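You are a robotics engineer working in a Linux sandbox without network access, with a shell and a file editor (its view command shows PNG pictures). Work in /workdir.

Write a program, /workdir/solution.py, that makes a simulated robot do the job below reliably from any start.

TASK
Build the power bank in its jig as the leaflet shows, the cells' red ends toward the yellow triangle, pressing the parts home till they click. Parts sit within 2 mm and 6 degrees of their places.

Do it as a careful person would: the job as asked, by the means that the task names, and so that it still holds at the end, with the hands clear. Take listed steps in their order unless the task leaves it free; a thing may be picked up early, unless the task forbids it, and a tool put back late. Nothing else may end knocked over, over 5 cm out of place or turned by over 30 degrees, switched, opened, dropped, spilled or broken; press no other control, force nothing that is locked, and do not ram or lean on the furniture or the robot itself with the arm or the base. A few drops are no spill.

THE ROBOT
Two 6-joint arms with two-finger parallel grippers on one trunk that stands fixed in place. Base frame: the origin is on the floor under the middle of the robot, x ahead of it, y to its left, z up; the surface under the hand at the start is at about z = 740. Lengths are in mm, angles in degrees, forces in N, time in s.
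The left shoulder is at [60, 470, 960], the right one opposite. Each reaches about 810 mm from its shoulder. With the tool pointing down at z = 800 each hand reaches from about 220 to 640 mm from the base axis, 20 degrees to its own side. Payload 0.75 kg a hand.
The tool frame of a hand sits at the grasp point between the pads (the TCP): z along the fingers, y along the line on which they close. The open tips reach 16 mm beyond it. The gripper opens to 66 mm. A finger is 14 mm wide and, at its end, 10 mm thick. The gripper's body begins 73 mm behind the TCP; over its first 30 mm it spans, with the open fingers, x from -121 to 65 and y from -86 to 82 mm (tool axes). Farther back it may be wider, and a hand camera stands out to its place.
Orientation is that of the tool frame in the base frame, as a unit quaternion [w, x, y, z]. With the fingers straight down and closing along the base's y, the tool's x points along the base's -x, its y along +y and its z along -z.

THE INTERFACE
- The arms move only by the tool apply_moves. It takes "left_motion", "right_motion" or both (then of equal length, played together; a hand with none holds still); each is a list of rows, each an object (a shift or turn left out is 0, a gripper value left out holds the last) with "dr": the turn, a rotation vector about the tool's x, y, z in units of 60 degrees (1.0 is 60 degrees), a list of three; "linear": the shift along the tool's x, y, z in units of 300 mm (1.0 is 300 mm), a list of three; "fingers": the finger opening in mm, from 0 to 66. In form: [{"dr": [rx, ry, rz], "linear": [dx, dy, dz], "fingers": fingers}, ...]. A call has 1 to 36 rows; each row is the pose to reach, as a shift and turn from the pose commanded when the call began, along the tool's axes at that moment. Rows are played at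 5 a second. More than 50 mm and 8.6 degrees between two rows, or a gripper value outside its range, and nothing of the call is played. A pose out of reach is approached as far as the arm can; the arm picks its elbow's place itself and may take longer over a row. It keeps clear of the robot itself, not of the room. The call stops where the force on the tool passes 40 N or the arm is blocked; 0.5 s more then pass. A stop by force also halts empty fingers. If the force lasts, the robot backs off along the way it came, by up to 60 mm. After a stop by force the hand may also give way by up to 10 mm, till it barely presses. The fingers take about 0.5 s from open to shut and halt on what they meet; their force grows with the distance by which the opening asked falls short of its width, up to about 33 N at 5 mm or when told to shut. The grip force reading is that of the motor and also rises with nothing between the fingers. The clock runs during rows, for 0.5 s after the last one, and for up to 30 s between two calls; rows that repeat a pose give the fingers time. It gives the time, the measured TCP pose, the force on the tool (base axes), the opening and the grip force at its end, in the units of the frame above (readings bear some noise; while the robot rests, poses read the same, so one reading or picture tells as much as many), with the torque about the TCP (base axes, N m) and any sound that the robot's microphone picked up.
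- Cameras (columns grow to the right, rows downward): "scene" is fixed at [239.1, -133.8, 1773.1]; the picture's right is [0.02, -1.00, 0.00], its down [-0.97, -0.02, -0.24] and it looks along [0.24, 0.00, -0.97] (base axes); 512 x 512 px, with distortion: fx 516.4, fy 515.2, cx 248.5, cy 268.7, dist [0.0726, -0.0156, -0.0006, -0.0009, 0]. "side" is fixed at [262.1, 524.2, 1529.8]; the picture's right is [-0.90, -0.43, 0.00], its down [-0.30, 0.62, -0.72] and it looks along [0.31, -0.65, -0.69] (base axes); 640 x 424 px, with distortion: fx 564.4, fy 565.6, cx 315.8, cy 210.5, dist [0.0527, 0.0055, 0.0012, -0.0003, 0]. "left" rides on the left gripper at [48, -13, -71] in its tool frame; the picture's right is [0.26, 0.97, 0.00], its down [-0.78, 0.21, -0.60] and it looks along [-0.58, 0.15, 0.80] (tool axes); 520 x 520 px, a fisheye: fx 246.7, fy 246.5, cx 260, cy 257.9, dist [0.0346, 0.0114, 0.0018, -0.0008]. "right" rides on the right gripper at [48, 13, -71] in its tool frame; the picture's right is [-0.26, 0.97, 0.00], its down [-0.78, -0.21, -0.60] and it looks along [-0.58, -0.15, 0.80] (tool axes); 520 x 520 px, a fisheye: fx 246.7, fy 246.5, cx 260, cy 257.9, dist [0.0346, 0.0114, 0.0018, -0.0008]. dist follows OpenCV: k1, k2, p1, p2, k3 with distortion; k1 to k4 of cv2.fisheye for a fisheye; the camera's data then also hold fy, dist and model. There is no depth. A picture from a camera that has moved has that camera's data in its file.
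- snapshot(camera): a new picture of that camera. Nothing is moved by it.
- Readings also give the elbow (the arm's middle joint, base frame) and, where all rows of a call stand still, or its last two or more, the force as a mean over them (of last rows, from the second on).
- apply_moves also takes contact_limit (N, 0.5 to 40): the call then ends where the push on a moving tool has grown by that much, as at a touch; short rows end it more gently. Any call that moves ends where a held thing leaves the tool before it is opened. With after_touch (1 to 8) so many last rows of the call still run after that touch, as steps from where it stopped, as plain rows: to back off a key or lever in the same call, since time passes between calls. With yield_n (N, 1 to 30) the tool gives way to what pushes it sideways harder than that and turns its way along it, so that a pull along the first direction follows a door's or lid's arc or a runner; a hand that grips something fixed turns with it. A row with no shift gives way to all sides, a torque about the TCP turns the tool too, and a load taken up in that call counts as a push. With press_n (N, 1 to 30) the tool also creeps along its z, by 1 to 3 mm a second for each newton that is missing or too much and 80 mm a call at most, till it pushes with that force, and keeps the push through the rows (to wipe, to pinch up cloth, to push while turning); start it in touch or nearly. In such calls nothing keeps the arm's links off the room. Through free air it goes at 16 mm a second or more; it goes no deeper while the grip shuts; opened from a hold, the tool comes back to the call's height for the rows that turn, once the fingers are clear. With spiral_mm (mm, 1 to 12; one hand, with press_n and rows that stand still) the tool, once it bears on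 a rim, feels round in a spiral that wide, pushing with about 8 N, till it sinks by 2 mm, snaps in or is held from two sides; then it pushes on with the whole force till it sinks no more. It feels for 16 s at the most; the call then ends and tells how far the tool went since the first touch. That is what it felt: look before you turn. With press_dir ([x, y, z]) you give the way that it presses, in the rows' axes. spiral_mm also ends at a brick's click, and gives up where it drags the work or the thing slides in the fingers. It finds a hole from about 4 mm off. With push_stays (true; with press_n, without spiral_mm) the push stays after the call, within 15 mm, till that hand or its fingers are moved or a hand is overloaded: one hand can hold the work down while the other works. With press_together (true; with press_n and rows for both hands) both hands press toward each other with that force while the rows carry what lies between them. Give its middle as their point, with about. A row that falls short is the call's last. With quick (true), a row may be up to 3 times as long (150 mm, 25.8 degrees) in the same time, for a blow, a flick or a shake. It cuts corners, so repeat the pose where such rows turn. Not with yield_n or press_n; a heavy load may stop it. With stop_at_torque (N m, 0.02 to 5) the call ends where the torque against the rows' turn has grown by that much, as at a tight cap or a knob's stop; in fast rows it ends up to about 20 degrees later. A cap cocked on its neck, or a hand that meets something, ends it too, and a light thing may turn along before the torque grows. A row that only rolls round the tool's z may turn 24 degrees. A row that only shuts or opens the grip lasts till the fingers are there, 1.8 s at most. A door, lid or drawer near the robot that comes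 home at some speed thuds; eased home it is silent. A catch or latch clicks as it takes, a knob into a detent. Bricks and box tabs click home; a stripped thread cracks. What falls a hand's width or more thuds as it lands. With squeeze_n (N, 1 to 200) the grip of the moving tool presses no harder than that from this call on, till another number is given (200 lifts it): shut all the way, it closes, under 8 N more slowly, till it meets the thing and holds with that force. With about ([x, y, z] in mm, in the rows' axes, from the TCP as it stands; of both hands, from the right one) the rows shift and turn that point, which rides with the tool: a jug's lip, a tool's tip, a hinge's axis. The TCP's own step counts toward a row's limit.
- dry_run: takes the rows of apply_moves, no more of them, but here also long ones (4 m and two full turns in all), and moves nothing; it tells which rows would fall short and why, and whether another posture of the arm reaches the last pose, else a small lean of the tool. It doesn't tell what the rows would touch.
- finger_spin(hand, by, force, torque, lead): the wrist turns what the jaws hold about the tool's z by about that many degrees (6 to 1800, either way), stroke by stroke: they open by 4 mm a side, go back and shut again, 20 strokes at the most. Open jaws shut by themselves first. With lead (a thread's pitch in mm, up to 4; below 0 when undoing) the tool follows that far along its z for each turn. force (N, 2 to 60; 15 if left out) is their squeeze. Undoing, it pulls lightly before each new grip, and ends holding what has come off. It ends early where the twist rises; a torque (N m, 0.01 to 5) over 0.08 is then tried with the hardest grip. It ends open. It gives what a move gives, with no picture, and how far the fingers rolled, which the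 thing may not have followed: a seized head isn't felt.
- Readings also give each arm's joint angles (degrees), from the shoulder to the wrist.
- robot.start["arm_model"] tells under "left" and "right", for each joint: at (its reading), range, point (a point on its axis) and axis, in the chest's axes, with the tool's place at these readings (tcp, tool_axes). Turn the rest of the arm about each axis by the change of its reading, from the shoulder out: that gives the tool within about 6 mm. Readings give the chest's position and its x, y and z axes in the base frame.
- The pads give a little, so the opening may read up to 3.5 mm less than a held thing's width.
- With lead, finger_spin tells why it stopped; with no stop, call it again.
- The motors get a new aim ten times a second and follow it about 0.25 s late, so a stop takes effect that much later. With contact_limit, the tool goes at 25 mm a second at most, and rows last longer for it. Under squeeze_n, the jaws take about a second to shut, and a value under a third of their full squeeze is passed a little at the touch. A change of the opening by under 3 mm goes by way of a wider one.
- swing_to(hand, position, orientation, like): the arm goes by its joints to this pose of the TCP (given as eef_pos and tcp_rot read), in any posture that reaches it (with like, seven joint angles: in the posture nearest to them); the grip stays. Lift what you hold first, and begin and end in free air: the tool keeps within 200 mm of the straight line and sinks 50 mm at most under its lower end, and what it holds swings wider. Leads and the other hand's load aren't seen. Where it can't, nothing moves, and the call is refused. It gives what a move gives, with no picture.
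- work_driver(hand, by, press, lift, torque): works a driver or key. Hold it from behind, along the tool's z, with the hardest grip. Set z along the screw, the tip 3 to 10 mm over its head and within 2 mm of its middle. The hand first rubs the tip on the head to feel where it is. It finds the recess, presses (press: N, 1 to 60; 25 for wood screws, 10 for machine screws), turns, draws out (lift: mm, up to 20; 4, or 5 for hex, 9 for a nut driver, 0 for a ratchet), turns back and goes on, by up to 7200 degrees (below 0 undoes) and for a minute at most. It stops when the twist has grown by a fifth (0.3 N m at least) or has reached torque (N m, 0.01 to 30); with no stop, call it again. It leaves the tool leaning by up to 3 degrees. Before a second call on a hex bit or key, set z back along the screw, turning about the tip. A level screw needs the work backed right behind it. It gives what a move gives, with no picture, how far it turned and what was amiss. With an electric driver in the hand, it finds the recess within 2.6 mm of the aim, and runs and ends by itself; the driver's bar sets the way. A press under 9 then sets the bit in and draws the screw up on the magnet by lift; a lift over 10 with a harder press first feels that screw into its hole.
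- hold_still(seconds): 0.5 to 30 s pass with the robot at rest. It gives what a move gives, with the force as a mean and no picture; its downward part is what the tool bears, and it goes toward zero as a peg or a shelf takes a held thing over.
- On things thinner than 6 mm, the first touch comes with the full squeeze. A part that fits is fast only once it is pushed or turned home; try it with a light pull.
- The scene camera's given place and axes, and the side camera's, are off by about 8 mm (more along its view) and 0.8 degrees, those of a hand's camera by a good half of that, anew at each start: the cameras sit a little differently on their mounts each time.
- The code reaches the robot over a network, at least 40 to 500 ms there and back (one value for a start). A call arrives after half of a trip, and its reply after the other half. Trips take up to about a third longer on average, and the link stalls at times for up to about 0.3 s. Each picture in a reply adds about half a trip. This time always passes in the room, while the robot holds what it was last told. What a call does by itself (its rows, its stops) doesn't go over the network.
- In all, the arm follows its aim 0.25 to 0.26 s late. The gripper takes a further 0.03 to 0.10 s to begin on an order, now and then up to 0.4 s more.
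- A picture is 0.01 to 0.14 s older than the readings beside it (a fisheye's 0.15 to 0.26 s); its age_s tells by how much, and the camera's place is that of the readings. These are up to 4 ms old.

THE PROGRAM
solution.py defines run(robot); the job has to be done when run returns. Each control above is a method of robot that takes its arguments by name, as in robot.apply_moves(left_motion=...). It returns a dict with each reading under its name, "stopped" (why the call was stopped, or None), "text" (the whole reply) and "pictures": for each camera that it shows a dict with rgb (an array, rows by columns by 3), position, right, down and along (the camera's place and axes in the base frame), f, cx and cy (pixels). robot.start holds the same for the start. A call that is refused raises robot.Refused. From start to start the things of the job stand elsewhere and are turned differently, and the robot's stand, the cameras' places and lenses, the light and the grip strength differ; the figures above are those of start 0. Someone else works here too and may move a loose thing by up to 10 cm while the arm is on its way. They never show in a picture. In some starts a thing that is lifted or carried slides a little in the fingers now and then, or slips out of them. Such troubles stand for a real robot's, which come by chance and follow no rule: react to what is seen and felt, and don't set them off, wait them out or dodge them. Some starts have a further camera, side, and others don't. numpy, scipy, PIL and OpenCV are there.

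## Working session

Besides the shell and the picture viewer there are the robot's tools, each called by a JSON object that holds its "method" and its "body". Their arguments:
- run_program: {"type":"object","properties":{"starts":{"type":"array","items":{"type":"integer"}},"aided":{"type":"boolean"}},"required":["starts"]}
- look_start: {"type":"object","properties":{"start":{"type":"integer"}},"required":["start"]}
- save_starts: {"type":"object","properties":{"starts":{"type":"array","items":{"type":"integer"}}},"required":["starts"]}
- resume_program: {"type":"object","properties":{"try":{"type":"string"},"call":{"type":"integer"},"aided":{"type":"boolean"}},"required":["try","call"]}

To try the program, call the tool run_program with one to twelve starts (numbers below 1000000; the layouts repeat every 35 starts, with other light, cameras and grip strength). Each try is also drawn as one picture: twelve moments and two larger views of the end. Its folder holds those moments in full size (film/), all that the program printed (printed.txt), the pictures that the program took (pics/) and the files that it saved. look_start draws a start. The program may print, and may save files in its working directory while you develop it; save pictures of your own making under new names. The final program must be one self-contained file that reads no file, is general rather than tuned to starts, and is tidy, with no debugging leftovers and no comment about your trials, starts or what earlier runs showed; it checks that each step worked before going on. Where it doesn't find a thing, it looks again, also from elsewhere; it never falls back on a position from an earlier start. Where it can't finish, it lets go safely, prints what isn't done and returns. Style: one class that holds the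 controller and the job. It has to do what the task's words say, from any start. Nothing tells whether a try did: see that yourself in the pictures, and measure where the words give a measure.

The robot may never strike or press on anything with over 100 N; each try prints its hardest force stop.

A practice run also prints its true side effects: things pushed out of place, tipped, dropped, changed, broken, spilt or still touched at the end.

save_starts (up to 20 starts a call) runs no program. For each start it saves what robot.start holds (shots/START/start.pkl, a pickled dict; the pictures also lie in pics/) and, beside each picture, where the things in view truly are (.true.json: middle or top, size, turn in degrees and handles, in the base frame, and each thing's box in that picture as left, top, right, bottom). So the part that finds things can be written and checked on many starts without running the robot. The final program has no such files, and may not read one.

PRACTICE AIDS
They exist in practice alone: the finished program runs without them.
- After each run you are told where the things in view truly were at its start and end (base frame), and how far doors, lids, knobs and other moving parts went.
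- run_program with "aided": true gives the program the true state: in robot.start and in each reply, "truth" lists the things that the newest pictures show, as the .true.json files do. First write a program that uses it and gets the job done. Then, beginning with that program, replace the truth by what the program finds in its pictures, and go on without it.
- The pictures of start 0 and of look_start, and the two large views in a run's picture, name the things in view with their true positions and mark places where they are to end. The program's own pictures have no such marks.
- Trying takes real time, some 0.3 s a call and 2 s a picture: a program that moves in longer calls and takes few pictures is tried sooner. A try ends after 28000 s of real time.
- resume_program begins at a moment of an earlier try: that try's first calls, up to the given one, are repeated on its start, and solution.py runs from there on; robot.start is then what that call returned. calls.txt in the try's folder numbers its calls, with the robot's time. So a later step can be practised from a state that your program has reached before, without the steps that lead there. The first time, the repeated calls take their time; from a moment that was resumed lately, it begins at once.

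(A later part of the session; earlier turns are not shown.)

```bash
cd /workdir && wc -l src/*.py && cat src/a_head.py src/b_solids.py src/c_models.py
```

```text
    85 src/a_head.py
    58 src/b_solids.py
    86 src/c_models.py
   256 src/d_vision.py
    75 src/e_arms.py
   194 src/f_grips.py
   199 src/g_search.py
   270 src/h_control.py
   343 src/i_sight.py
   169 src/j_plan.py
   365 src/k_job.py
   105 src/l_run.py
  2205 total
"""Builds the power bank in its jig.

Every part is described by a few convex solids. Their edges are fitted to the
pictures of the hand cameras, which gives the place of a part, its seat in the
fingers and the place of the jig. The same fits calibrate the arms. The joints'
friction is compensated in joint space.

Lengths are in mm; poses are 4 x 4 matrices; angles are in radians unless a
function says otherwise.
"""
from contextlib import suppress
from itertools import product
from types import SimpleNamespace as Record

import cv2
import numpy as np
from scipy.optimize import linprog
from scipy.spatial import ConvexHull

cv2.setNumThreads(1)

DEG = np.pi / 180
UP = np.array([0.0, 0.0, 1.0])
TABLE = 740.0


# ---------------------------------------------------------------- rigid poses

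def shift(x=0.0, y=0.0, z=0.0):
    pose = np.eye(4)
    pose[:3, 3] = x, y, z
    return pose


def twist(step):
    """The pose that turns by the rotation vector step[3:] and shifts by step[:3]."""
    pose = shift(*step[:3])
    pose[:3, :3] = cv2.Rodrigues(np.array(step[3:], float))[0]
    return pose


def turn(x=0.0, y=0.0, z=0.0):
    """The pose that turns by a rotation vector given in degrees."""
    return twist([0, 0, 0, x * DEG, y * DEG, z * DEG])


def untwist(pose):
    rot = pose[:3, :3]
    axis = np.array([rot[2, 1] - rot[1, 2], rot[0, 2] - rot[2, 0], rot[1, 0] - rot[0, 1]]) / 2
    sine, cosine = np.linalg.norm(axis), (np.trace(rot) - 1) / 2
    if cosine < -0.99:
        return np.r_[pose[:3, 3], cv2.Rodrigues(rot)[0].ravel()]
    return np.r_[pose[:3, 3], axis * np.arctan2(sine, cosine) / max(sine, 1e-12)]


def inverse(pose):
    result = np.eye(4)
    result[:3, :3] = pose[:3, :3].T
    result[:3, 3] = -pose[:3, :3].T @ pose[:3, 3]
    return result


def apply(pose, points):
    return np.asarray(points, float) @ pose[:3, :3].T + pose[:3, 3]


def unit(vectors):
    return vectors / np.maximum(np.linalg.norm(vectors, axis=-1, keepdims=True), 1e-12)


def heading(pose):
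    """The direction of a pose's x axis on the table, in degrees."""
    return np.arctan2(pose[1, 0], pose[0, 0]) / DEG


def spun(pose, yaw):
    """A pose turned about the vertical through its origin by yaw degrees."""
    return shift(*pose[:3, 3]) @ turn(z=yaw) @ shift(*-pose[:3, 3]) @ pose


def spread(*sigmas):
    """Standard deviations of three shifts in mm and three turns in degrees."""
    return np.array(sigmas, float) * [1, 1, 1, DEG, DEG, DEG]


# --------------------------------------------------------------------- solids

def box(x0, x1, y0, y1, z0, z1):
    return np.array(list(product((x0, x1), (y0, y1), (z0, z1))), float)


def slab(length, width, z0, z1, radius=0.0):
    """A centred block whose upright edges may be rounded."""
    if not radius:
        return box(-length / 2, length / 2, -width / 2, width / 2, z0, z1)
    return np.array([(sx * (length / 2 - radius + radius * np.cos(a)),
                      sy * (width / 2 - radius + radius * np.sin(a)), z)
                     for sx, sy, z in product((1, -1), (1, -1), (z0, z1))
                     for a in np.linspace(0, np.pi / 2, 5)])


def rod(*rings, axis=2, at=(0, 0, 0)):
    """A solid of revolution from rings, each a radius and a place along the axis."""
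    angles = np.arange(20) * np.pi / 10
    points = np.array([(1.008 * r * np.cos(a), 1.008 * r * np.sin(a), z)
                       for r, z in rings for a in angles])
    return np.roll(points, axis + 1, axis=1) + at


def mirrored(points, *axes):
    copies = [np.array(points, float)]
    for axis in axes:
        copies += [copy * np.where(np.arange(3) == axis, -1, 1) for copy in copies]
    return copies


def shape(*groups):
    """Faces and edges of convex solids; a group is a colour followed by corner lists."""
    planes, colours, owners, edges, solids = [], [], [], [], []
    for colour, *members in groups:
        for corners in members:
            hull = ConvexHull(corners)
            faces = []
            for plane in hull.equations:
                if not any(np.abs(plane - face).max() < 1e-5 for face in faces):
                    faces.append(plane)
            faces = np.array(faces)
            lies_on = np.abs(corners @ faces[:, :3].T + faces[:, 3]) < 1e-5
            shared = lies_on.T.astype(int) @ lies_on
            for i, j in zip(*np.nonzero(np.triu(shared >= 2, 1))):
                ends = corners[lies_on[:, i] & lies_on[:, j]]
                edges.append([ends[0], ends[-1], faces[i, :3], faces[j, :3]])
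            planes += list(faces)
            colours += [colour] * len(faces)
            owners += [len(solids)] * len(faces)
            solids.append(corners)
    corners = np.vstack(solids)
    return Record(planes=np.array(planes, np.float32), colours=np.array(colours, float),
                  owners=np.array(owners), starts=np.searchsorted(owners, range(len(solids))),
                  edges=np.array(edges), solids=solids, points=corners, low=corners.min(0), high=corners.max(0),
                  corners=box(*np.c_[corners.min(0), corners.max(0)].ravel()))


# --------------------------------------------------------------------- models
# A part's origin is its middle; built in, its x axis points to the jig's triangle.

WOOD, BLUE, ORANGE, RUST = (205, 165, 115), (85, 125, 155), (190, 100, 55), (150, 75, 45)
SLATE, GREY, WHITE, BLACK = (72, 78, 88), (92, 93, 95), (215, 210, 198), (42, 41, 42)
YELLOW, GREEN, RED, NAVY = (205, 170, 35), (70, 135, 70), (200, 40, 35), (40, 65, 130)
SILVER, SKY, PAPER = (175, 175, 178), (140, 170, 190), (195, 190, 178)


def part_shape(height, *groups):
    """A shape whose solids are given from its underside up."""
    return shape(*[(colour, *[solid - (0, 0, height / 2) for solid in solids]) for colour, *solids in groups])


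def jig_shape():
    end = np.vstack([box(88.4, 94.4, 12.4, 30.4, 12.5, 23.7), box(90.25, 94.4, 12.4, 30.4, 26.5, 26.5)[::2]])
    side = np.vstack([box(76.4, 88.4, 24.4, 30.4, 12.5, 23.7), box(76.4, 88.4, 26.25, 30.4, 26.5, 26.5)[::2]])
    triangle = np.array([(x, y, z) for x, y in ((96, 12), (96, -12), (112.9, 0)) for z in (12.5, 25.4)])
    return shape((SLATE, slab(226.6, 82.8, 0, 12.5)), (GREY, slab(167.6, 31.6, 12.5, 19.4)),
                 (WHITE, *mirrored(end, 0, 1), *mirrored(side, 0, 1)), (YELLOW, triangle))


def cradles_shape():
    rails = [slab(39, 1.4, 5, 9) + (x, y + side, 0) for x, y, side in product((-8, -106), (-48, -107.5), (-10, 10))]
    rails += [slab(1.4, 20.5, 5, 9) + (x + side, -107, 0) for x, side in product((120.5, 67), (-4.8, 4.8))]
    stands = [slab(length, width, 5, 13) + (x, y, 0) for x, y, length, width in (
        (-52, 108, 150, 30), (-52, 28, 150, 30), (100, 108, 12, 24), (100, 50, 7, 12), (100, -40, 9, 14))]
    return shape((SLATE, *rails, *stands))


def lower_shell_shape():
    ribs = [box(x0, x1, -20.6, 20.6, 2, 11.7)
            for x0, x1 in ((-81.55, -80.4), (-57.95, -56.1), (9.95, 12.36), (78.5, 81.46))]
    signs = [sign + (x, 0, 0) for x in (0, 68.5)
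             for mark in (box(-48, -45, 6, 16, 2, 2.05), box(-1, 2, 6, 16, 2, 2.05), box(-4.5, 5.5, 9.5, 12.5, 2, 2.05))
             for sign in mirrored(mark, 1)]
    return part_shape(
        13.4, (RUST, slab(175.8, 45.2, 0, 2), *mirrored(box(-80.4, -57.95, 13, 20.6, 2, 7.7), 1)),
        (ORANGE, *mirrored(box(-87.9, 87.9, 22.6, 23.9, 0, 11.2), 1), *mirrored(box(-80, 80, 20.6, 21.8, 2, 13.4), 1),
         *mirrored(box(86.4, 87.9, 17.5, 22.6, 2, 11.2), 0, 1), *ribs, box(-56.1, 78.5, -1.45, 1.45, 2, 11.1)),
        (BLACK, *signs))


def upper_shell_shape():
    roof = [box(*extent, 8.8, 10.8) for extent in (
        (-87.9, -75.5, -23.9, 23.9), (-62.8, 87.9, -23.9, 23.9), (-75.5, -62.8, 17.2, 23.9),
        (-75.5, -62.8, -7, -3.5), (-75.5, -62.8, -23.9, -17), (-75.5, -74.3, -17, -7), (-64.1, -62.8, -17, -7))]
    return part_shape(10.8, (ORANGE, *roof, *mirrored(box(-87.9, 87.9, 22.4, 23.9, 0, 8.8), 1),
                             *mirrored(box(86.4, 87.9, 17.4, 22.4, 0, 8.8), 0, 1)))


def panel_shape(colour, *marks):
    return part_shape(18.6, (colour, slab(6, 33.9, 0, 18.6), slab(1.6, 38.7, 0, 18.6)), *marks)


def finger_shapes(side):
    """The wedge of a finger and the bulk behind it, with the tip on the closing plane."""
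    wedge = np.vstack([box(-5, 5, 0, 1.5, 16, 16)[::2], box(-22.7, 14.85, 4.9, 23.6, -34, -34)[::2]])
    bulk = [box(-26, 17, 4.9, 27.5, -75, -34), rod((9.5, 5), (9.5, 27.5), axis=1, at=(15.5, 0, -49))]
    return [shape((BLACK, *[solid * (1, side, 1) + (4, 0, 0) for solid in solids])) for solids in ([wedge], bulk)]


FINGERS = {side: finger_shapes(side) for side in (1, -1)}
DESK = shape((WOOD, box(100, 1300, -1500, 1500, TABLE - 40, TABLE)))
MAT = shape((WOOD, slab(120, 120, -10, 0)))
BACKDROP = shape(((150, 145, 135), box(-3000, 3000, -3000, 3000, 100, 200)))
JIG = jig_shape()
TRAY = shape((BLUE, slab(299.2, 279.2, 0, 5, 8)))
CRADLES = cradles_shape()
LOWER_SHELL = lower_shell_shape()
UPPER_SHELL = upper_shell_shape()
CELL = shape((GREEN, rod((8.75, -32.3), (8.75, 25), axis=0)), (RED, rod((8.75, 25), (8.75, 32.3), axis=0)),
             (WOOD, rod((4.3, 32.3), (4.3, 32.35), axis=0), rod((8.7, -32.35), (8.7, -32.3), axis=0)))
CHARGE_BOARD = part_shape(
    5, (NAVY, slab(22, 40, 0, 1.6)), (SILVER, rod((2.2, 1.6), (2.2, 5), at=(0, -12, 0))),
    (BLACK, *mirrored(box(6.1, 7.15, -4.3, 18, 1.6, 1.9), 0), box(-7.15, 7.15, -4.3, -3.2, 1.6, 1.9),
     box(-7.15, 7.15, 16.9, 18, 1.6, 1.9)))
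BUTTON = part_shape(15, (BLACK, rod((4.5, 0), (4.5, 14.2), (3.8, 15))))
INDICATOR = part_shape(9.6, (WHITE, slab(12, 20, 0, 9)), (BLACK, slab(10.2, 18.1, 9, 9.05)),
                       (SKY, *[box(-3.6, 3.6, y - 1.5, y + 1.5, 9.05, 9.1) for y in (-6.3, -2.1, 2.1, 6.3)]))
TORCH_PANEL = panel_shape(WHITE, (YELLOW, *[box(3, 3.1, y - 3, y + 3, 6.3, 12.3) for y in (-10, 0, 10)]))
PORT_PANEL = panel_shape(BLACK, (SILVER, box(-3.1, -3, 0, 14.2, 5.6, 12.6), box(-3.1, -3, -13.4, -3.6, 6.9, 11.3)),
                         (NAVY, box(-3.15, -3.1, 1.2, 13, 6.8, 11.4)), (BLACK, box(-3.15, -3.1, -12.2, -4.8, 8.1, 10.1)))
WINDOW = part_shape(3, (BLACK, slab(17, 25, 1.8, 3, 2), slab(12, 20, 0, 1.8)))
```

```bash
cd /workdir && cat src/k_job.py
```

```text
    # ---------------------------------------------------------------- handling

    def refit(self, part, views, sigma, search=0.0):
        """Corrects a part's pose by pictures; tells how well it matches them."""
        found = fit(views, [body(part.model, part.pose)], self.scenery(part), shift(*part.pose[:3, 3]), sigma, search,
                    (8, 5, 3, 2) if search else (5, 3, 2))
        if found.score > POOR_MATCH:
            part.pose = found.motion @ part.pose
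        return found.score

    def track(self, part, views, sigma, search=0.0):
        """Makes sure that a loose part lies about where it is thought to."""
        part.last_seen = part.pose
        for view in views:
            self.aim_view(view)
        score = self.refit(part, views, sigma, search)
        if score < SURE_MATCH:
            found = self.locate(part, views, part.pose)
            better = max(score + 0.1 + 0.07 * self.step.mishaps, POOR_MATCH)
            if found.score > better and not same_room(part.model, found.pose, part.pose):
                part.pose, score = found.pose, 0
        if score < POOR_MATCH:
            self.lose(part)
            raise Mishap(f"the {part.name} is not where it was")
        if part.model is CELL:
            part.pose = red_end_first(views, part.pose)

    def has_dropped(self, arm):
        return arm.held and arm.gap < arm.held.grip.width - 3.5

    def refit_held(self, arm, view):
        """Corrects the place of a part in the fingers; tells whether it has slid far from its grip."""
        part, tool = arm.held, self.hand(arm)
        if self.has_dropped(arm):
            raise Mishap(f"the {part.name} has slipped out")
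        group, others, handle = [body(part.model, part.pose)], self.scenery(part), tool @ shift(*part.grip.touch)
        best = fit([view], group, others, handle, spread(0.7, 0.2, 0.5, 0.4, 1.5, 0.6), 0, (5, 3, 2))
        if best.score < SURE_MATCH:
            starts = np.vstack([np.diag(spread(4, 0, 3, 0, 10, 0))[[0, 2, 4]] * sign for sign in (1, -1, 2, -2)])
            trials = [fit([view], group, others, handle, spread(6, 0.4, 4, 1.5, 15, 3), 0, (7, 4, 3, 2), start) for start in starts]
            other = max(trials, key=lambda trial: (trial.score - 0.3) * trial.count)
            best = other if other.score > best.score + 0.12 else best
        if best.score > POOR_MATCH:
            part.pose = best.motion @ part.pose
            part.in_hand = inverse(tool) @ part.pose
        slide = untwist(shift(*-part.grip.touch) @ part.in_hand @ part.grip.pose @ shift(*part.grip.touch))
        slid = np.linalg.norm(slide[:3]) > 3 or np.linalg.norm(slide[3:]) > 7 * DEG
        if slid:
            part.grip = Record(**dict(vars(part.grip), pose=inverse(part.in_hand)))
        return slid

    def seat_of(self, part):
        """Where a part belongs."""
        shell = self.parts[0]
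        if part is shell or not shell.done:
            return self.jig.pose @ shift(z=BED) @ part.seat
        return shell.pose @ inverse(shell.seat) @ part.seat

    def refit_assembly(self, view, point):
        """Corrects the pose of the jig, as seen near a point, and that of what is built so far in it."""
        built = [part for part in self.parts if part.done]
        for things, sigma in (([self.jig] + built, spread(1, 1, 1, 0.3, 0.3, 0.3)), (built, spread(0.2, 0.2, 0.01, 0.01, 0.01, 0.1))):
            if things:
                found = fit([view], [body(thing.model, thing.pose) for thing in things], self.scenery(*things), shift(*point),
                            sigma, 0, (4, 3, 2), rigid=things is not built)
                for thing in things:
                    thing.pose = found.motion @ thing.pose if found.score > POOR_MATCH else thing.pose

    def ground_error(self, arm, tool):
        """Feels with the open fingers how much higher than expected the ground is under a tool pose, if there is room."""
        relief = relief_of(self.scenery())
        depths = finger_overlap(relief, tool, arm.gap)
        landed, errors = shift(z=depths[0]) @ tool, [np.inf]
        if depths[0] < -16 or np.ptp(depths) > 0.3 or hand_overlap(relief, landed) > 0 or not self.reaches(arm, shift(z=-9) @ landed):
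            return 0.0
        for depth in (-1, 1.5, 4, 6.5, 9):
            self.move(arm, shift(z=-depth) @ landed, stride=1.5, free=False)
            errors.append(-finger_overlap(relief, self.hand(arm), arm.gap)[0])
            if errors[-1] + depth > 2.5 and errors[-2] - errors[-1] < 0.8:
                return errors[-1] + 0.2 if errors[-1] < 6 else 0.0
        return 0.0

    def close_on(self, part, hold):
        """Brings the fingers around a part and shuts them; does nothing more if the part has moved."""
        arm, grip = hold.arm, hold.grip
        twin, planned, views = inverse(part.pose) @ hold.pose, part.pose, []
        self.take_turn(arm)
        for height, gap, sigma, search in ((40, max(hold.gap, 50), spread(4, 4, 0.5, 2, 2, 5), 6),
                                           (14, hold.gap, spread(1.5, 1.5, 0.4, 1, 1, 2), 0)):
            self.travel(arm, shift(z=height) @ part.pose @ twin @ grip.pose, gap)
            views.append(self.look(arm))
            part.pose = self.grounded(part, part.pose)
            self.track(part, views, keeping_level(part.pose, sigma), search)
            twin = min(part.kind.twins @ twin, key=lambda turned: np.abs((part.pose @ turned - hold.pose)[:3, :3]).sum())
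            if max(apart(part.kind, part.pose, planned)) > 7 or not self.reaches(arm, shift(z=14) @ part.pose @ twin @ grip.pose):
                return False
        if lies_level(part.pose) and TIP - grip.touch[2] < 3:
            error = self.ground_error(arm, part.pose @ twin @ grip.pose)
            if abs(error) > 0.3:
                part.pose = self.grounded(part, part.pose, error)
                self.refit(part, views, spread(2, 2, 0.2, 0.2, 0.2, 1), 3)
        part.pose = part.pose @ twin
        self.step.tried.append((arm, part.pose @ grip.pose))
        miss = self.settle(arm, part.pose @ grip.pose, grip.touch, 0.7)
        if np.linalg.norm(miss) > 3 or miss[2] > max(TIP - grip.touch[2], 1.5):
            self.lose(part)
            raise Mishap(f"the fingers do not get around the {part.name}")
        self.set_gap(arm, 0, squeeze_n=part.kind.squeeze)
        return True

    def pick(self, part, hold):
        """Takes a part and lifts it; tells whether it is held as planned."""
        arm, grip = hold.arm, hold.grip
        if not self.close_on(part, hold):
            return False
        if abs(arm.gap - grip.width + 0.8) > 2.5:
            self.set_gap(arm, hold.gap)
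            self.lose(part)
            raise Mishap(f"the fingers missed the {part.name}")
        contact = shift(*grip.touch)
        slip = untwist(inverse(self.hand(arm) @ contact) @ part.pose @ grip.pose @ contact) * (1, 0, 1, 0, 1, 0)
        arm.held, part.grip = part, grip
        part.in_hand = contact @ twist(slip) @ inverse(grip.pose @ contact)
        self.move(arm, shift(z=25) @ self.hand(arm), stride=6)
        return not self.refit_held(arm, self.look(arm))

    def release(self, arm, gap):
        """Opens the fingers a little, draws them up and opens them wide."""
        if arm.held:
            arm.held.pose, arm.held = self.hand(arm) @ arm.held.in_hand, None
        self.set_gap(arm, gap)
        self.move(arm, shift(z=28) @ self.hand(arm), stride=5)
        self.set_gap(arm, 60)

    def set_down(self, part, hold):
        arm, tilted = hold.arm, abs(part.pose[2, 2] - hold.place[2, 2]) > 0.5
        self.travel(arm, shift(z=14) @ hold.pose @ inverse(part.in_hand))
        if self.refit_held(arm, self.look(arm)):
            return
        goal = hold.pose @ inverse(part.in_hand)
        self.move(arm, shift(z=5) @ goal, stride=2)
        self.move(arm, shift(z=-1.2) @ goal, stride=1, free=False)
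        if self.miss(arm, goal, hold.grip.touch)[2] > 1:
            self.move(arm, shift(z=-3) @ goal, stride=1, free=False)
        if self.miss(arm, goal, hold.grip.touch)[2] > 5:
            self.step.tried.append((arm, goal))
            raise Mishap(f"the {part.name} cannot be set down")
        self.release(arm, hold.gap)
        part.pose = shift(*(part.pose - hold.pose)[:2, 3]) @ hold.place
        if tilted:
            self.lose(part)
        else:
            self.track(part, [self.look(arm)], spread(3, 3, 0.5, 0.2, 0.2, 5), 5)

    def work_in(self, arm, goal, low):
        """Takes a held part past the rim of its seat and down to a height; tells whether it went.

        goal gives the tool's pose for a height. The upper shell is wiggled only as a last resort,
        since that levers the panels out; it is enough if one of its ends goes down.
        """
        part = arm.held
        cover, height = part.model is UPPER_SHELL, part.kind.rim
        foot = apply(part.in_hand, (0, 0, part.model.low[2]))
        self.move(arm, goal(height + 11), stride=3)
        path = self.line(arm, arm.joints, self.solve(arm, goal(height + 2.5)), 1.2)
        path += self.line(arm, path[-1], self.solve(arm, goal(height - (4.5 if cover else 2))), 0.8)
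        self.glide(arm, path, free=False, holds=1)
        for attempt in range(1 if cover else 4):
            if not cover or self.step.mishaps > 2 and self.miss(arm, goal(height), foot)[2] > -2.2:
                self.wiggle(arm, goal(height - 2), foot, 2 * part.model.high[:2].max(), 2 * attempt + self.step.mishaps)
            if not self.clicked and self.miss(arm, goal(height), foot)[2] < -2.2:
                self.move(arm, goal(low + (0.5 if cover else -0.8)), stride=0.8, free=False)
            height = self.miss(arm, goal(0), foot)[2]
            if self.clicked or height < low + 2:
                break
        return height < (part.kind.rim - 2.2 if cover else low + 3.5)

    def turn_over(self, part):
        """Takes a part that does not click to be the other way round, if that cannot be seen."""
        alike = part.kind.alike
        if alike is not None:
            part.pose = part.last_seen = part.pose @ alike
            part.doubtful = True
        if alike is not None and self.holder(part):
            part.in_hand, part.grip = part.in_hand @ alike, in_stances([alike], [part.grip])[0]

    def insert(self, part, hold):
        """Puts a held part into its seat. One that may be the wrong way round is pushed home before it is let go."""
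        arm, sort, touch = hold.arm, part.kind, hold.grip.touch
        twin, low = inverse(self.seat_of(part)) @ hold.pose, max(hold.rise, sort.rest)
        foot = apply(self.seat_of(part), skin(part.model.corners, 2))
        entry = sort.rim or max(overlap(relief_of(self.scenery(part))[1:2], foot)[0] + 1.5, low, sort.rest + 2.5)

        def goal(height):
            return shift(z=height) @ self.seat_of(part) @ twin @ inverse(part.in_hand)

        for height in (entry + 15, entry + (7 if sort.rim else 3)):
            self.travel(arm, goal(height))
            view = self.look(arm)
            if self.refit_held(arm, view):
                return
            self.refit_assembly(view, self.seat_of(part)[:3, 3])
        self.step.tried.append((arm, goal(0)))
        if sort.rim:
            blocked = not self.work_in(arm, goal, low)
        else:
            self.settle(arm, goal(entry), touch, 0.45)
            if not self.clicked:
                self.move(arm, goal(low - 0.8), stride=0.8, free=False)
            blocked = self.miss(arm, goal(low), touch)[2] > 3.5
        on_trial = not blocked and part.doubtful and sort.alike is not None and hold.rise < 2.5 and self.step.refusals < 4
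        if on_trial:
            self.bear_down(arm, goal(0), touch, min(sort.force, 16))
        if (blocked or on_trial or self.loose > 0 and part.model is UPPER_SHELL) and not self.clicked:
            self.move(arm, goal(entry + 10), stride=1.5)
            self.step.refusals += on_trial
            if on_trial and self.step.refusals % 2 == 0:
                self.turn_over(part)
            raise Mishap(f"the {part.name} does not go in")
        self.release(arm, hold.gap)
        if not self.clicked:
            view = self.look(arm)
            self.refit_assembly(view, self.seat_of(part)[:3, 3])
            part.pose = shift(z=sort.rest) @ self.seat_of(part)
            self.track(part, [view], spread(1, 1, 1.5, 1, 1, 2))

    def roll_free(self, part):
        """Rolls a cell under the fingertips, away from what it lies against or nearer; tells whether there was a way."""
        relief, options = self.relief_around(part), []
        level = shift(*part.pose[:3, 3]) @ turn(z=heading(part.pose))
        for side in (1, -1):
            ways = [way for x, yaw in product((0, 10, -10, 20, -20), range(0, 180, 30))
                    for way in grips(0, yaw, (x, -5 * side, 9), 0, corner=1, pitches=(0, 20, 30, 40, 46, 51))]
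            rolled = level @ shift(y=10 * side)
            if overlap(relief[:1], apply(rolled, skin(box(-30, 30, -4, 4, -8, 0), 2)))[0] < 1:
                touch = self.fingertip(ways, level, relief)
                effort = min(self.easiest_hold(part, rolled, relief).cost, 60 + np.linalg.norm(rolled[:2, 3] - MIDDLE) / 10)
                options.append((touch.cost + effort, touch, side))
        cost, touch, side = min(options, key=lambda option: option[0], default=(np.inf, None, None))
        if cost > 160:
            return False
        self.take_turn(touch.arm)
        self.travel(touch.arm, shift(z=25) @ touch.pose, 50)
        self.track(part, [self.look(touch.arm)], spread(4, 4, 0.5, 0.2, 0.2, 4), 6)
        touch.pose = shift(*(part.pose - level)[:3, 3]) @ touch.pose
        self.lose(part)
        self.reach_down(touch, -2.5)
        self.move(touch.arm, shift(*(20 * side * level[:3, 1] - 2.5 * UP)) @ touch.pose, stride=1.5, free=False)
        self.release(touch.arm, 0)
        return True

    def turn_free(self, part):
        """Turns a part by shutting the fingers askew on it, and draws it in if it lies far out."""
        hold = self.turning_hold(part)
        if self.close_on(part, hold):
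            away = part.pose[:2, 3] - hold.arm.shoulder[:2]
            draw = shift(*(-25 * unit(away)), 2)
            ground = overlap(relief_of(self.scenery(part))[2:3], apply(draw @ part.pose, skin(part.model.corners, 3)))
            if np.linalg.norm(away) > 660 and ground[0] < 0:
                self.move(hold.arm, draw @ self.hand(hold.arm), stride=2, free=False)
                part.pose = draw @ part.pose
            self.release(hold.arm, hold.gap)
            self.lose(part)

    def carry(self, part):
        """Makes the next move with a part: to its seat, to a better spot, or only so that it can be taken."""
        holds = self.plan(part)
        if not holds and self.holder(part):
            self.put_aside(self.holder(part))
        elif not holds:
            if part.model is not CELL or not self.roll_free(part):
                self.turn_free(part)
        elif self.holder(part) or self.pick(part, holds[0]):
            (self.insert if holds[1].seating else self.set_down)(part, holds[1])

    def put_aside(self, arm):
        """Lowers a held part onto free ground, turned as it is, and lets it go."""
        part = arm.held
        relief = relief_of(self.scenery(part))
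        for spot in sorted(self.free_spots(part, relief, FLAT[:1]), key=lambda spot: spot[:3, 0] @ part.pose[:3, 0] < 0.95):
            pose = standing(part.model, shift(*(spot - part.pose)[:2, 3]) @ part.pose, height_at(relief[0], spot[:3, 3]))
            tool = pose @ inverse(part.in_hand)
            tool = shift(z=max(finger_overlap(relief, tool, arm.gap)[1], hand_overlap(relief, tool), 0)) @ tool
            if self.reaches(arm, tool):
                self.travel(arm, shift(z=10) @ tool)
                self.move(arm, tool, stride=2, free=False)
                break
        self.release(arm, min(arm.gap + 8, 66))
        self.lose(part)

    def reach_down(self, touch, height):
        """Brings shut fingers straight down to a height over the pose of a touch."""
        self.take_turn(touch.arm)
        self.travel(touch.arm, shift(z=height + 15) @ touch.pose, 0)
        self.settle(touch.arm, shift(z=height + 5) @ touch.pose, touch.touch, 0.8)
        self.move(touch.arm, shift(z=height) @ touch.pose, stride=1, free=False)

    def press(self, part):
        """Presses on a part that lies in its seat till it clicks; tells how high above the seat it is left.

        A delicate part is met by the fingers' edge, on a line near the middle of the charge board.
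        The upper shell is pressed at the end that stands up, if one does.
        """
        sort, seat, slope = part.kind, self.seat_of(part), part.pose[2, 0]
        point = np.add(sort.press, (55 * np.sign(slope) * (part.model is UPPER_SHELL and abs(slope) > 0.025), 0, 0))
        ways = [way for yaw in (0, 45, 90, 135) for way in grips(0, yaw, point, 0, 20 * sort.delicate, 1)]
        ways += grips(0, 90, point, 0, 0, 1, (8, 16, 24, 32)) * sort.delicate
        touch = self.fingertip(ways, seat, self.relief_around(part))
        if np.isinf(touch.cost):
            raise Mishap(f"the {part.name} cannot be pressed")
        arm, height = touch.arm, np.clip(apply(part.pose - seat, point)[2], sort.rest, 12)
        self.step.tried.append((arm, touch.pose))
        if not part.done:
            self.lose(part)
        self.reach_down(touch, height - 1)
        if height < sort.rest + 3:
            self.bear_down(arm, touch.pose, touch.touch, sort.force)
        height = self.miss(arm, touch.pose, touch.touch)[2]
        if not self.clicked and height > sort.rest + 1.5:
            self.wiggle(arm, shift(z=height - 1) @ touch.pose, touch.touch, 60, self.step.presses)
            stuck = self.miss(arm, touch.pose, touch.touch)[2] > height - 1.5
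            self.bear_down(arm, touch.pose, touch.touch, sort.force / (2 if stuck and sort.rim else 1))
            height = self.miss(arm, touch.pose, touch.touch)[2]
        self.move(arm, shift(z=28) @ touch.pose, stride=5)
        return height

    def press_home(self, part):
        """Presses a part; one that has sunk a long way is home even if no click was heard."""
        self.step.presses += 1
        if -3 < self.press(part) < part.kind.rest - 5 and not self.clicked:
            self.clicks, self.step.clicked = self.clicks + 1, True

    def lift_a_little(self, part):
        """Lifts a part by a few mm in its seat and lets it go again."""
        hold = self.easiest_hold(part, part.pose, self.relief_around(part))
        if np.isinf(hold.cost):
            raise Mishap(f"the {part.name} cannot be taken in its seat")
        arm, touch, grip = hold.arm, hold.grip.touch, inverse(part.pose) @ hold.pose @ hold.grip.pose
        self.take_turn(arm)
        self.travel(arm, shift(z=14) @ part.pose @ grip, hold.gap)
        self.refit_assembly(self.look(arm), part.pose[:3, 3])
        self.settle(arm, part.pose @ grip, touch, 0.5)
        self.set_gap(arm, 0, squeeze_n=10)
        tool = self.hand(arm)
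        for height in (2.5, 4, 5.5, 7):
            if self.miss(arm, tool, touch)[2] < 2.5:
                self.move(arm, shift(z=height) @ tool, stride=0.8, free=False)
        self.release(arm, hold.gap)

    def mend(self):
        """Makes the parts that have popped out click in again; under the upper shell, only that can be pressed."""
        step, built = self.step, {part.name: part for part in self.parts if part.done}
        for lifted, pressed in [(None, "upper shell")] if "upper shell" in built else REMEDIES * 2:
            if self.loose > 0 and pressed in built and (lifted is None or lifted in built):
                self.step = new_step()
                try:
                    if lifted:
                        self.lift_a_little(built[lifted])
                    if not self.clicked:
                        self.press(built[pressed])
                except Mishap:
                    self.recover()
        self.step = step
        self.given_up += max(self.loose, 0)
```

```bash
cd /workdir && cat src/l_run.py src/f_grips.py
```

```text
    # ----------------------------------------------------------------- the job

    def recover(self):
        """Draws the hands up after a mishap, without what they have lost or what has clicked home."""
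        for arm in self.arms:
            if self.has_dropped(arm) or arm.held and self.clicked:
                arm.held.pose = self.hand(arm) @ arm.held.in_hand
                self.lose(arm.held)
                arm.held.doubtful, arm.held = arm.held.model is BUTTON, None
                with suppress(Mishap):
                    self.set_gap(arm, min(arm.gap + 5, 66))
            if not arm.parked:
                with suppress(Mishap):
                    self.play(arm, [joint_angles(arm.shoulder, self.above(arm, arm.command))])
                self.synchronise(arm)

    def lies_in_seat(self, part):
        aside, above = apart(part.kind, part.pose, self.seat_of(part))
        return not self.holder(part) and (aside < 4 and above < 14 if part.kind.press else aside < 2 and above < 2)

    def make_way(self, part):
        """Gets the part of this step out of the way of those that have popped out, and then mends them."""
        if self.holder(part):
            self.put_aside(self.holder(part))
        elif part.model is UPPER_SHELL and self.lies_in_seat(part):
            holds = self.plan(part)
            if not holds:
                raise Mishap(f"the {part.name} cannot be taken off")
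            self.pick(part, holds[0])
        else:
            self.mend()

    def advance(self, part):
        """Does the next thing that a part needs; tells whether it is built in."""
        if part.pose is None:
            self.find(part)
        if self.loose > 0 and self.parts[6].done:
            self.make_way(part)
        elif not self.lies_in_seat(part):
            self.step.presses = 0
            self.carry(part)
        elif not part.kind.press:
            return True
        elif self.step.presses < 3:
            self.press_home(part)
        else:
            self.turn_over(part)
            self.carry(part)
            self.step.presses = 0
        return False

    def build_in(self, part):
        """Brings a part to its seat and presses it home, whatever happens on the way."""
        self.step, checked, trouble = new_step(), 0, "it does not go home"
        self.choose_among_equals(part)
        for _ in range(30):
            try:
                if self.step.mishaps >= checked + 2 and not self.holder(part):
                    checked = self.step.mishaps
                    self.take_stock()
                if self.advance(part):
                    part.pose = self.bedded(part)
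                    return
            except Mishap as mishap:
                self.step.mishaps, trouble = self.step.mishaps + 1, mishap
                self.recover()
            if self.clicked and not self.holder(part):
                part.pose = self.seat_of(part)
                return
        raise Mishap(f"the {part.name} is not built in: {trouble}")

    def bedded(self, shell):
        """The pose of the lower shell, taken to lie flat in the jig."""
        seat = self.seat_of(shell)
        return seat @ twist(untwist(inverse(seat) @ shell.pose) * (1, 1, 0, 0, 0, 1))

    def finish(self):
        """Lets go of whatever is held and takes the hands away."""
        self.recover()
        for arm in self.arms:
            with suppress(Mishap):
                if arm.held:
                    self.put_aside(arm)
            with suppress(Mishap):
                self.park(arm)

    def run(self):
        try:
            self.prepare()
            self.take_stock()
            for part in self.parts:
                self.build_in(part)
                part.done = True
                if self.parts[6].done:
                    self.mend()
        except (Mishap, self.robot.Refused) as mishap:
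            print(f"Stopped: {mishap}.")
        self.finish()
        missing = [part.name for part in self.parts if not part.done]
        missing += ["a part that has popped out of its catch"] * self.given_up
        print("Not built in: " + ", ".join(missing) + "." if missing else "The power bank is built.")


def run(robot):
    PowerBankBuilder(robot).run()
# ---------------------------------------------------------------------- grips

def skin(corners, spacing):
    """Points all over a solid with eight corners."""
    corners = corners.reshape(2, 2, 2, 3)
    counts = [int(np.linalg.norm(np.diff(corners, axis=axis), axis=-1).max() / spacing) + 2 for axis in range(3)]
    shares = np.array(list(product(*[np.linspace(0, 1, count) for count in counts])))
    shares = shares[((shares == 0) | (shares == 1)).any(1)]
    return np.einsum("in,jn,kn,ijkl->nl", *[np.array([1 - share, share]) for share in shares.T], corners)


WEDGE = np.where(box(0, 1, 0, 1, 0, 1)[:, 2:], box(-1, 9, 0.4, 2, 0, TIP), box(-18.7, 18.9, 4.9, 23.6, -34, 0))
FINGER_SKIN = np.vstack([skin(box(-7, 7, 0, 10, 13, TIP), 1.8), skin(box(-7, 7, 0, 10, -8, 10), 3.6), skin(WEDGE, 5)])
HAND_SKIN = np.vstack([skin(solid, 12) for solid in (
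    box(-40, 40, -86, 86, -110, -73), box(30, 65, -33, 33, -100, -62), box(-121, -40, -36, 36, -120, -73),
    box(-22, 29, -61, 61, -73, -38), box(-45, 45, -45, 45, -240, -120))])
HAND_ENDS = np.array([(-121, 0, -73, 1), (65, 0, -62, 1)])
CORNER, GRAIN = np.array([160.0, -520.0]), 0.5
MARGINS = (0.5, 1.5, 3.5, 8.0)
TRUNK_FRONT, TRUNK_TOP = 189.0, 822.0


def relief_of(bodies):
    """Height maps of bodies and of the robot's trunk, each grown sideways by one of the margins."""
    heights = np.full((1320, 1840), TABLE, np.float32)
    heights[:int((TRUNK_FRONT - CORNER[0]) / GRAIN)] = TRUNK_TOP
    for thing in bodies:
        model, (rot, place) = thing.model, (thing.pose[:3, :3], thing.pose[:3, 3])
        for corners, planes in zip(model.solids, np.split(model.planes, model.starts[1:])):
            corners, normals = apply(thing.pose, corners), planes[:, :3] @ rot.T
            cells = np.round((corners[:, :2] - CORNER) / GRAIN).astype(np.int32)
            low, high = np.clip(cells.min(0), 0, heights.shape), np.clip(cells.max(0) + 1, 0, heights.shape)
            if (high <= low).any() or corners[:, 2].max() <= TABLE:
                continue
            x, y = (CORNER[axis] + GRAIN * np.arange(low[axis], high[axis]) for axis in (0, 1))
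            top = np.full(high - low, corners[:, 2].max())
            for normal, offset in zip(normals, planes[:, 3] - normals @ place):
                if normal[2] > 0.1:
                    top = np.minimum(top, -(offset + normal[0] * x[:, None] + normal[1] * y) / normal[2])
            covered = cv2.fillConvexPoly(np.zeros(top.shape, np.uint8), cv2.convexHull((cells - low)[:, ::-1].copy()), 1)
            window = heights[low[0]:high[0], low[1]:high[1]]
            np.maximum(window, top * covered, out=window, casting="unsafe")
    return [cv2.dilate(heights, np.ones((int(2 * margin / GRAIN) + 1,) * 2, np.uint8)) for margin in MARGINS]


def height_at(heights, points):
    cells = np.clip(((points[..., :2] - CORNER) / GRAIN + 0.5).astype(int), 0, np.array(heights.shape) - 1)
    return heights[cells[..., 0], cells[..., 1]]


def overlap(maps, points):
    """For each height map, how far the points must rise to be above it."""
    cells = np.clip(((points[:, :2] - CORNER) / GRAIN + 0.5).astype(int), 0, np.array(maps[0].shape) - 1)
    return np.array([(heights[cells[:, 0], cells[:, 1]] - points[:, 2]).max() for heights in maps])


def finger_overlap(relief, tool, gap):
    fingers = FINGER_SKIN + (0, gap / 2, 0)
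    return overlap(relief[:3], apply(tool, np.vstack([fingers, fingers * (1, -1, 1)])))


def hand_overlap(relief, tool):
    return overlap(relief[3:], apply(tool, HAND_SKIN))[0] + 4


def apart(sort, first, second):
    """How far the corners of a kind of part lie apart in two poses, on the level and in height."""
    corners = apply(first, sort.model.corners)
    gaps = np.array([np.abs(apply(second @ twin, sort.model.corners) - corners) for twin in sort.twins])
    gaps = gaps[(gaps ** 2).sum((1, 2)).argmin()]
    return np.hypot(gaps[:, 0], gaps[:, 1]).max(), gaps[:, 2].max()


def same_room(model, first, second):
    """Whether a model takes up about the same room in two poses, whichever way round it is."""
    both = np.array([apply(inverse(one) @ other, model.points) for one, other in ((first, second), (second, first))])
    return np.maximum(model.low - both, both - model.high).max() < 3


def lies_level(pose):
    return np.abs(pose[2, :3]).max() > np.cos(1.5 * DEG)


def keeping_level(pose, sigma):
    """The spread of a fit in which a part that lies level is expected to stay so."""
    return np.minimum(sigma, spread(99, 99, 99, 0.2, 0.2, 99)) if lies_level(pose) else sigma


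def standing(model, pose, level):
    """A pose raised or lowered so that the model stands on a level."""
    return shift(z=level - apply(pose, model.points)[:, 2].min()) @ pose


def leaning(model, pose, relief):
    """The pose in which a model comes to rest when it is lowered onto a relief."""
    points = apply(pose, skin(model.corners, 3))
    points = points[points[:, 2] < points[:, 2].min() + 1]
    levers = np.c_[np.ones(len(points)), points[:, :2] - pose[:2, 3]]
    rise, along, across = linprog([1, 0, 0], -levers, points[:, 2] - height_at(relief[0], points),
                                  bounds=[(None, None), (-0.5, 0.5), (-0.5, 0.5)]).x
    return shift(*pose[:3, 3]) @ twist([0, 0, rise, across, -along, 0]) @ shift(*-pose[:3, 3]) @ pose


def grips(width, yaw, point, depth, cost=0.0, corner=0, pitches=(0, 8, 16, 24, 32, 40, 47)):
    """Ways to pinch a part at a point, which the pads cover by depth.

    With yaw 0 the fingers close along the part's y. Leaning pads meet the point with
    their middle, or with their lower or upper corner if corner is 1 or -1.
    """
    found = []
    for flip, pitch in product((0, 180), sorted({sign * pitch for pitch in pitches for sign in (1, -1)})):
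        touch = np.array([np.sign(-pitch) * (6.5 - depth) * corner, 0, TIP - depth])
        pose = shift(*point) @ turn(z=yaw + flip) @ DOWN @ turn(y=pitch) @ shift(*-touch)
        found.append(Record(pose=pose, width=width, touch=touch, cost=cost))
    return found


def in_stances(stances, ways):
    """Grips that are given for a part as it lies in each of some stances."""
    return [Record(**dict(vars(way), pose=inverse(stance) @ way.pose)) for stance in stances for way in ways]


def tilting_grips(width, height, depth, corner):
    """Grips that lean so far that they can stand a part up or lay it down, from its top or its bottom."""
    return in_stances(FLAT, grips(width, 0, (0, 0, height), depth, 4, corner, (40, 45, 50, 56)))


def long_grips(width, places, height, depth, scale, cost=0, corner=0):
    """Grips across a long part; those far from its middle cost more."""
    return [way for x in places for way in grips(width, 0, (x, 0, height), depth, cost + (x / scale) ** 2, corner)]


def kind(model, colour, ways, stances, press=None, **traits):
    """A kind of part, with its grips, the ways in which it can lie and the point at which it is pressed home.

    twins are turns that make no difference to it; alike is a turn that does, but cannot be seen.
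    It meets the rim of its seat at rim above it and lies at rest above it till it is pressed.
    It is held with squeeze and pressed with force at the most. A load on a delicate part
    levers the charge board out of its catch.
    """
    usual = dict(twins=np.eye(4)[None], alike=None, rim=0.0, rest=1.0, squeeze=15, force=20, delicate=False)
    return Record(model=model, colour=colour, grips=ways, stances=stances, press=press, **{**usual, **traits})


FLAT = (np.eye(4), turn(x=180))
ON_SIDE = (turn(y=90), turn(y=-90))
CELL_GRIPS = (long_grips(18, (0, 10, -10, 20, -20), 0, 2.5, 12) + long_grips(18, (0, 18, -18), 0, 1.2, 12, 6, 1))
BOARD_GRIPS = grips(40, 0, (0, 0, -1.7), 0.9, 0, 1) + grips(22, 90, (0, 0, -1.7), 0.9, 1, 1)
INDICATOR_GRIPS = (grips(20, 0, (0, 0, 2), 2.2, 0, 1) + grips(12, 90, (0, 0, 2), 2.2, 0, 1)
                   + tilting_grips(20, 2.6, 1.2, 0))
BUTTON_GRIPS = (grips(9, 0, (0, 0, 5), 2.2, 0, 1) + grips(9, 0, (0, 0, 6), 1.7, 4, 1, (0, 12, 24))
                + tilting_grips(9, 4, 2.2, -1)
                + in_stances(ON_SIDE[:1], grips(9, 0, (0, 0, 0), 2, 1, 1) + grips(15, 90, (0, 0, 0.5), 2, 1, 1)))
PANEL_GRIPS = ([way for y in (0, 6, -6) for way in grips(6, 90, (0, y, 7), 2.2, abs(y) / 6)]
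               + grips(38.7, 0, (0, 0, 6), 2.5, 3, 1) + tilting_grips(38.7, 6, 1.2, -1)
               + in_stances(ON_SIDE, grips(18.6, 90, (0, 0, 0.8), 2, 1, 1) + grips(38.7, 0, (0, 0, 0), 1.3, 3, 1)))
WINDOW_GRIPS = grips(17, 90, (0, 0, 0.9), 1.3, 0, 1) + grips(25, 0, (0, 0, 0.9), 1.3, 0, 1)
LOWER_SHELL_GRIPS = long_grips(47.8, (0, -25, -50), -1, 4, 25) + long_grips(47.8, (0, -25, 25), 2.5, 2, 25, 4)
UPPER_SHELL_GRIPS = long_grips(47.8, (0, -20, -40), 0.5, 3.5, 11) + long_grips(47.8, (0,), 3, 2, 11, 4)
KINDS = {
    "lower shell": kind(LOWER_SHELL, RUST, LOWER_SHELL_GRIPS, FLAT, rim=7.1, rest=0, squeeze=25),
    "cell": kind(CELL, GREEN, CELL_GRIPS, FLAT[:1], (0, 0, 9), rest=7, force=24,
                 twins=np.array([turn(x=roll) for roll in (0, 8, -8, 16, -16, 22, -22, 28, -28, 33, -33)])),
    "charge board": kind(CHARGE_BOARD, NAVY, BOARD_GRIPS, FLAT, (0, 5, -0.6)),
    "indicator": kind(INDICATOR, (135, 138, 140), INDICATOR_GRIPS, FLAT + ON_SIDE, (0, -3.5, 4.3), alike=turn(z=180),
                      force=16, delicate=True),
    "button": kind(BUTTON, BLACK, BUTTON_GRIPS, FLAT + ON_SIDE[:1], (0, 1.5, 7.5), alike=turn(x=180), force=13,
                   delicate=True, twins=np.array([turn(z=yaw) for yaw in range(0, 360, 30)])),
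    "torch panel": kind(TORCH_PANEL, WHITE, PANEL_GRIPS, FLAT + ON_SIDE, (0, 0, 9.3), alike=turn(x=180), rim=9.7, rest=2),
    "port panel": kind(PORT_PANEL, BLACK, PANEL_GRIPS, FLAT + ON_SIDE, (0, 0, 9.3), rim=9.7, rest=2),
    "upper shell": kind(UPPER_SHELL, ORANGE, UPPER_SHELL_GRIPS, FLAT, (0, 0, 5.4), rim=9.4, squeeze=25),
    "window": kind(WINDOW, BLACK, WINDOW_GRIPS, FLAT, (0, 0, 1.5), alike=turn(z=180))}

# The leaflet's steps: each part with the place of its middle above the lower shell's underside.
STEPS = (("lower shell", 0, 0, 6.7), ("cell", -23.1, 11, 11), ("cell", 45.4, 11, 11), ("cell", -23.1, -11, 11),
         ("cell", 45.4, -11, 11), ("charge board", -69.2, 0, 10.2), ("indicator", -69.2, 6.85, 14.1),
         ("button", -69.2, -12, 16.8), ("torch panel", 84.7, 0, 11.3), ("port panel", -84.7, 0, 11.3),
         ("upper shell", 0, 0, 16.6), ("window", -69.2, 6.85, 23.3))
BED = 19.4

# What is tried in turn when a part has popped out: a part to lift a little, so that its catch or
# that of the charge board can take again, and a part to press.
REMEDIES = ((None, "port panel"), (None, "torch panel"), ("button", "indicator"), (None, "button"),
            ("indicator", "indicator"), ("port panel", "port panel"), ("torch panel", "torch panel"))

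# Where the parts board has stands for parts.
STANDS = {"lower shell": (-52, 108), "upper shell": (-52, 28), "charge board": (100, 108), "indicator": (100, 50),
          "window": (100, -40)}


def stand_of(name):
    return shift(*STANDS[name], CRADLES.high[2] - KINDS[name].model.low[2])
```

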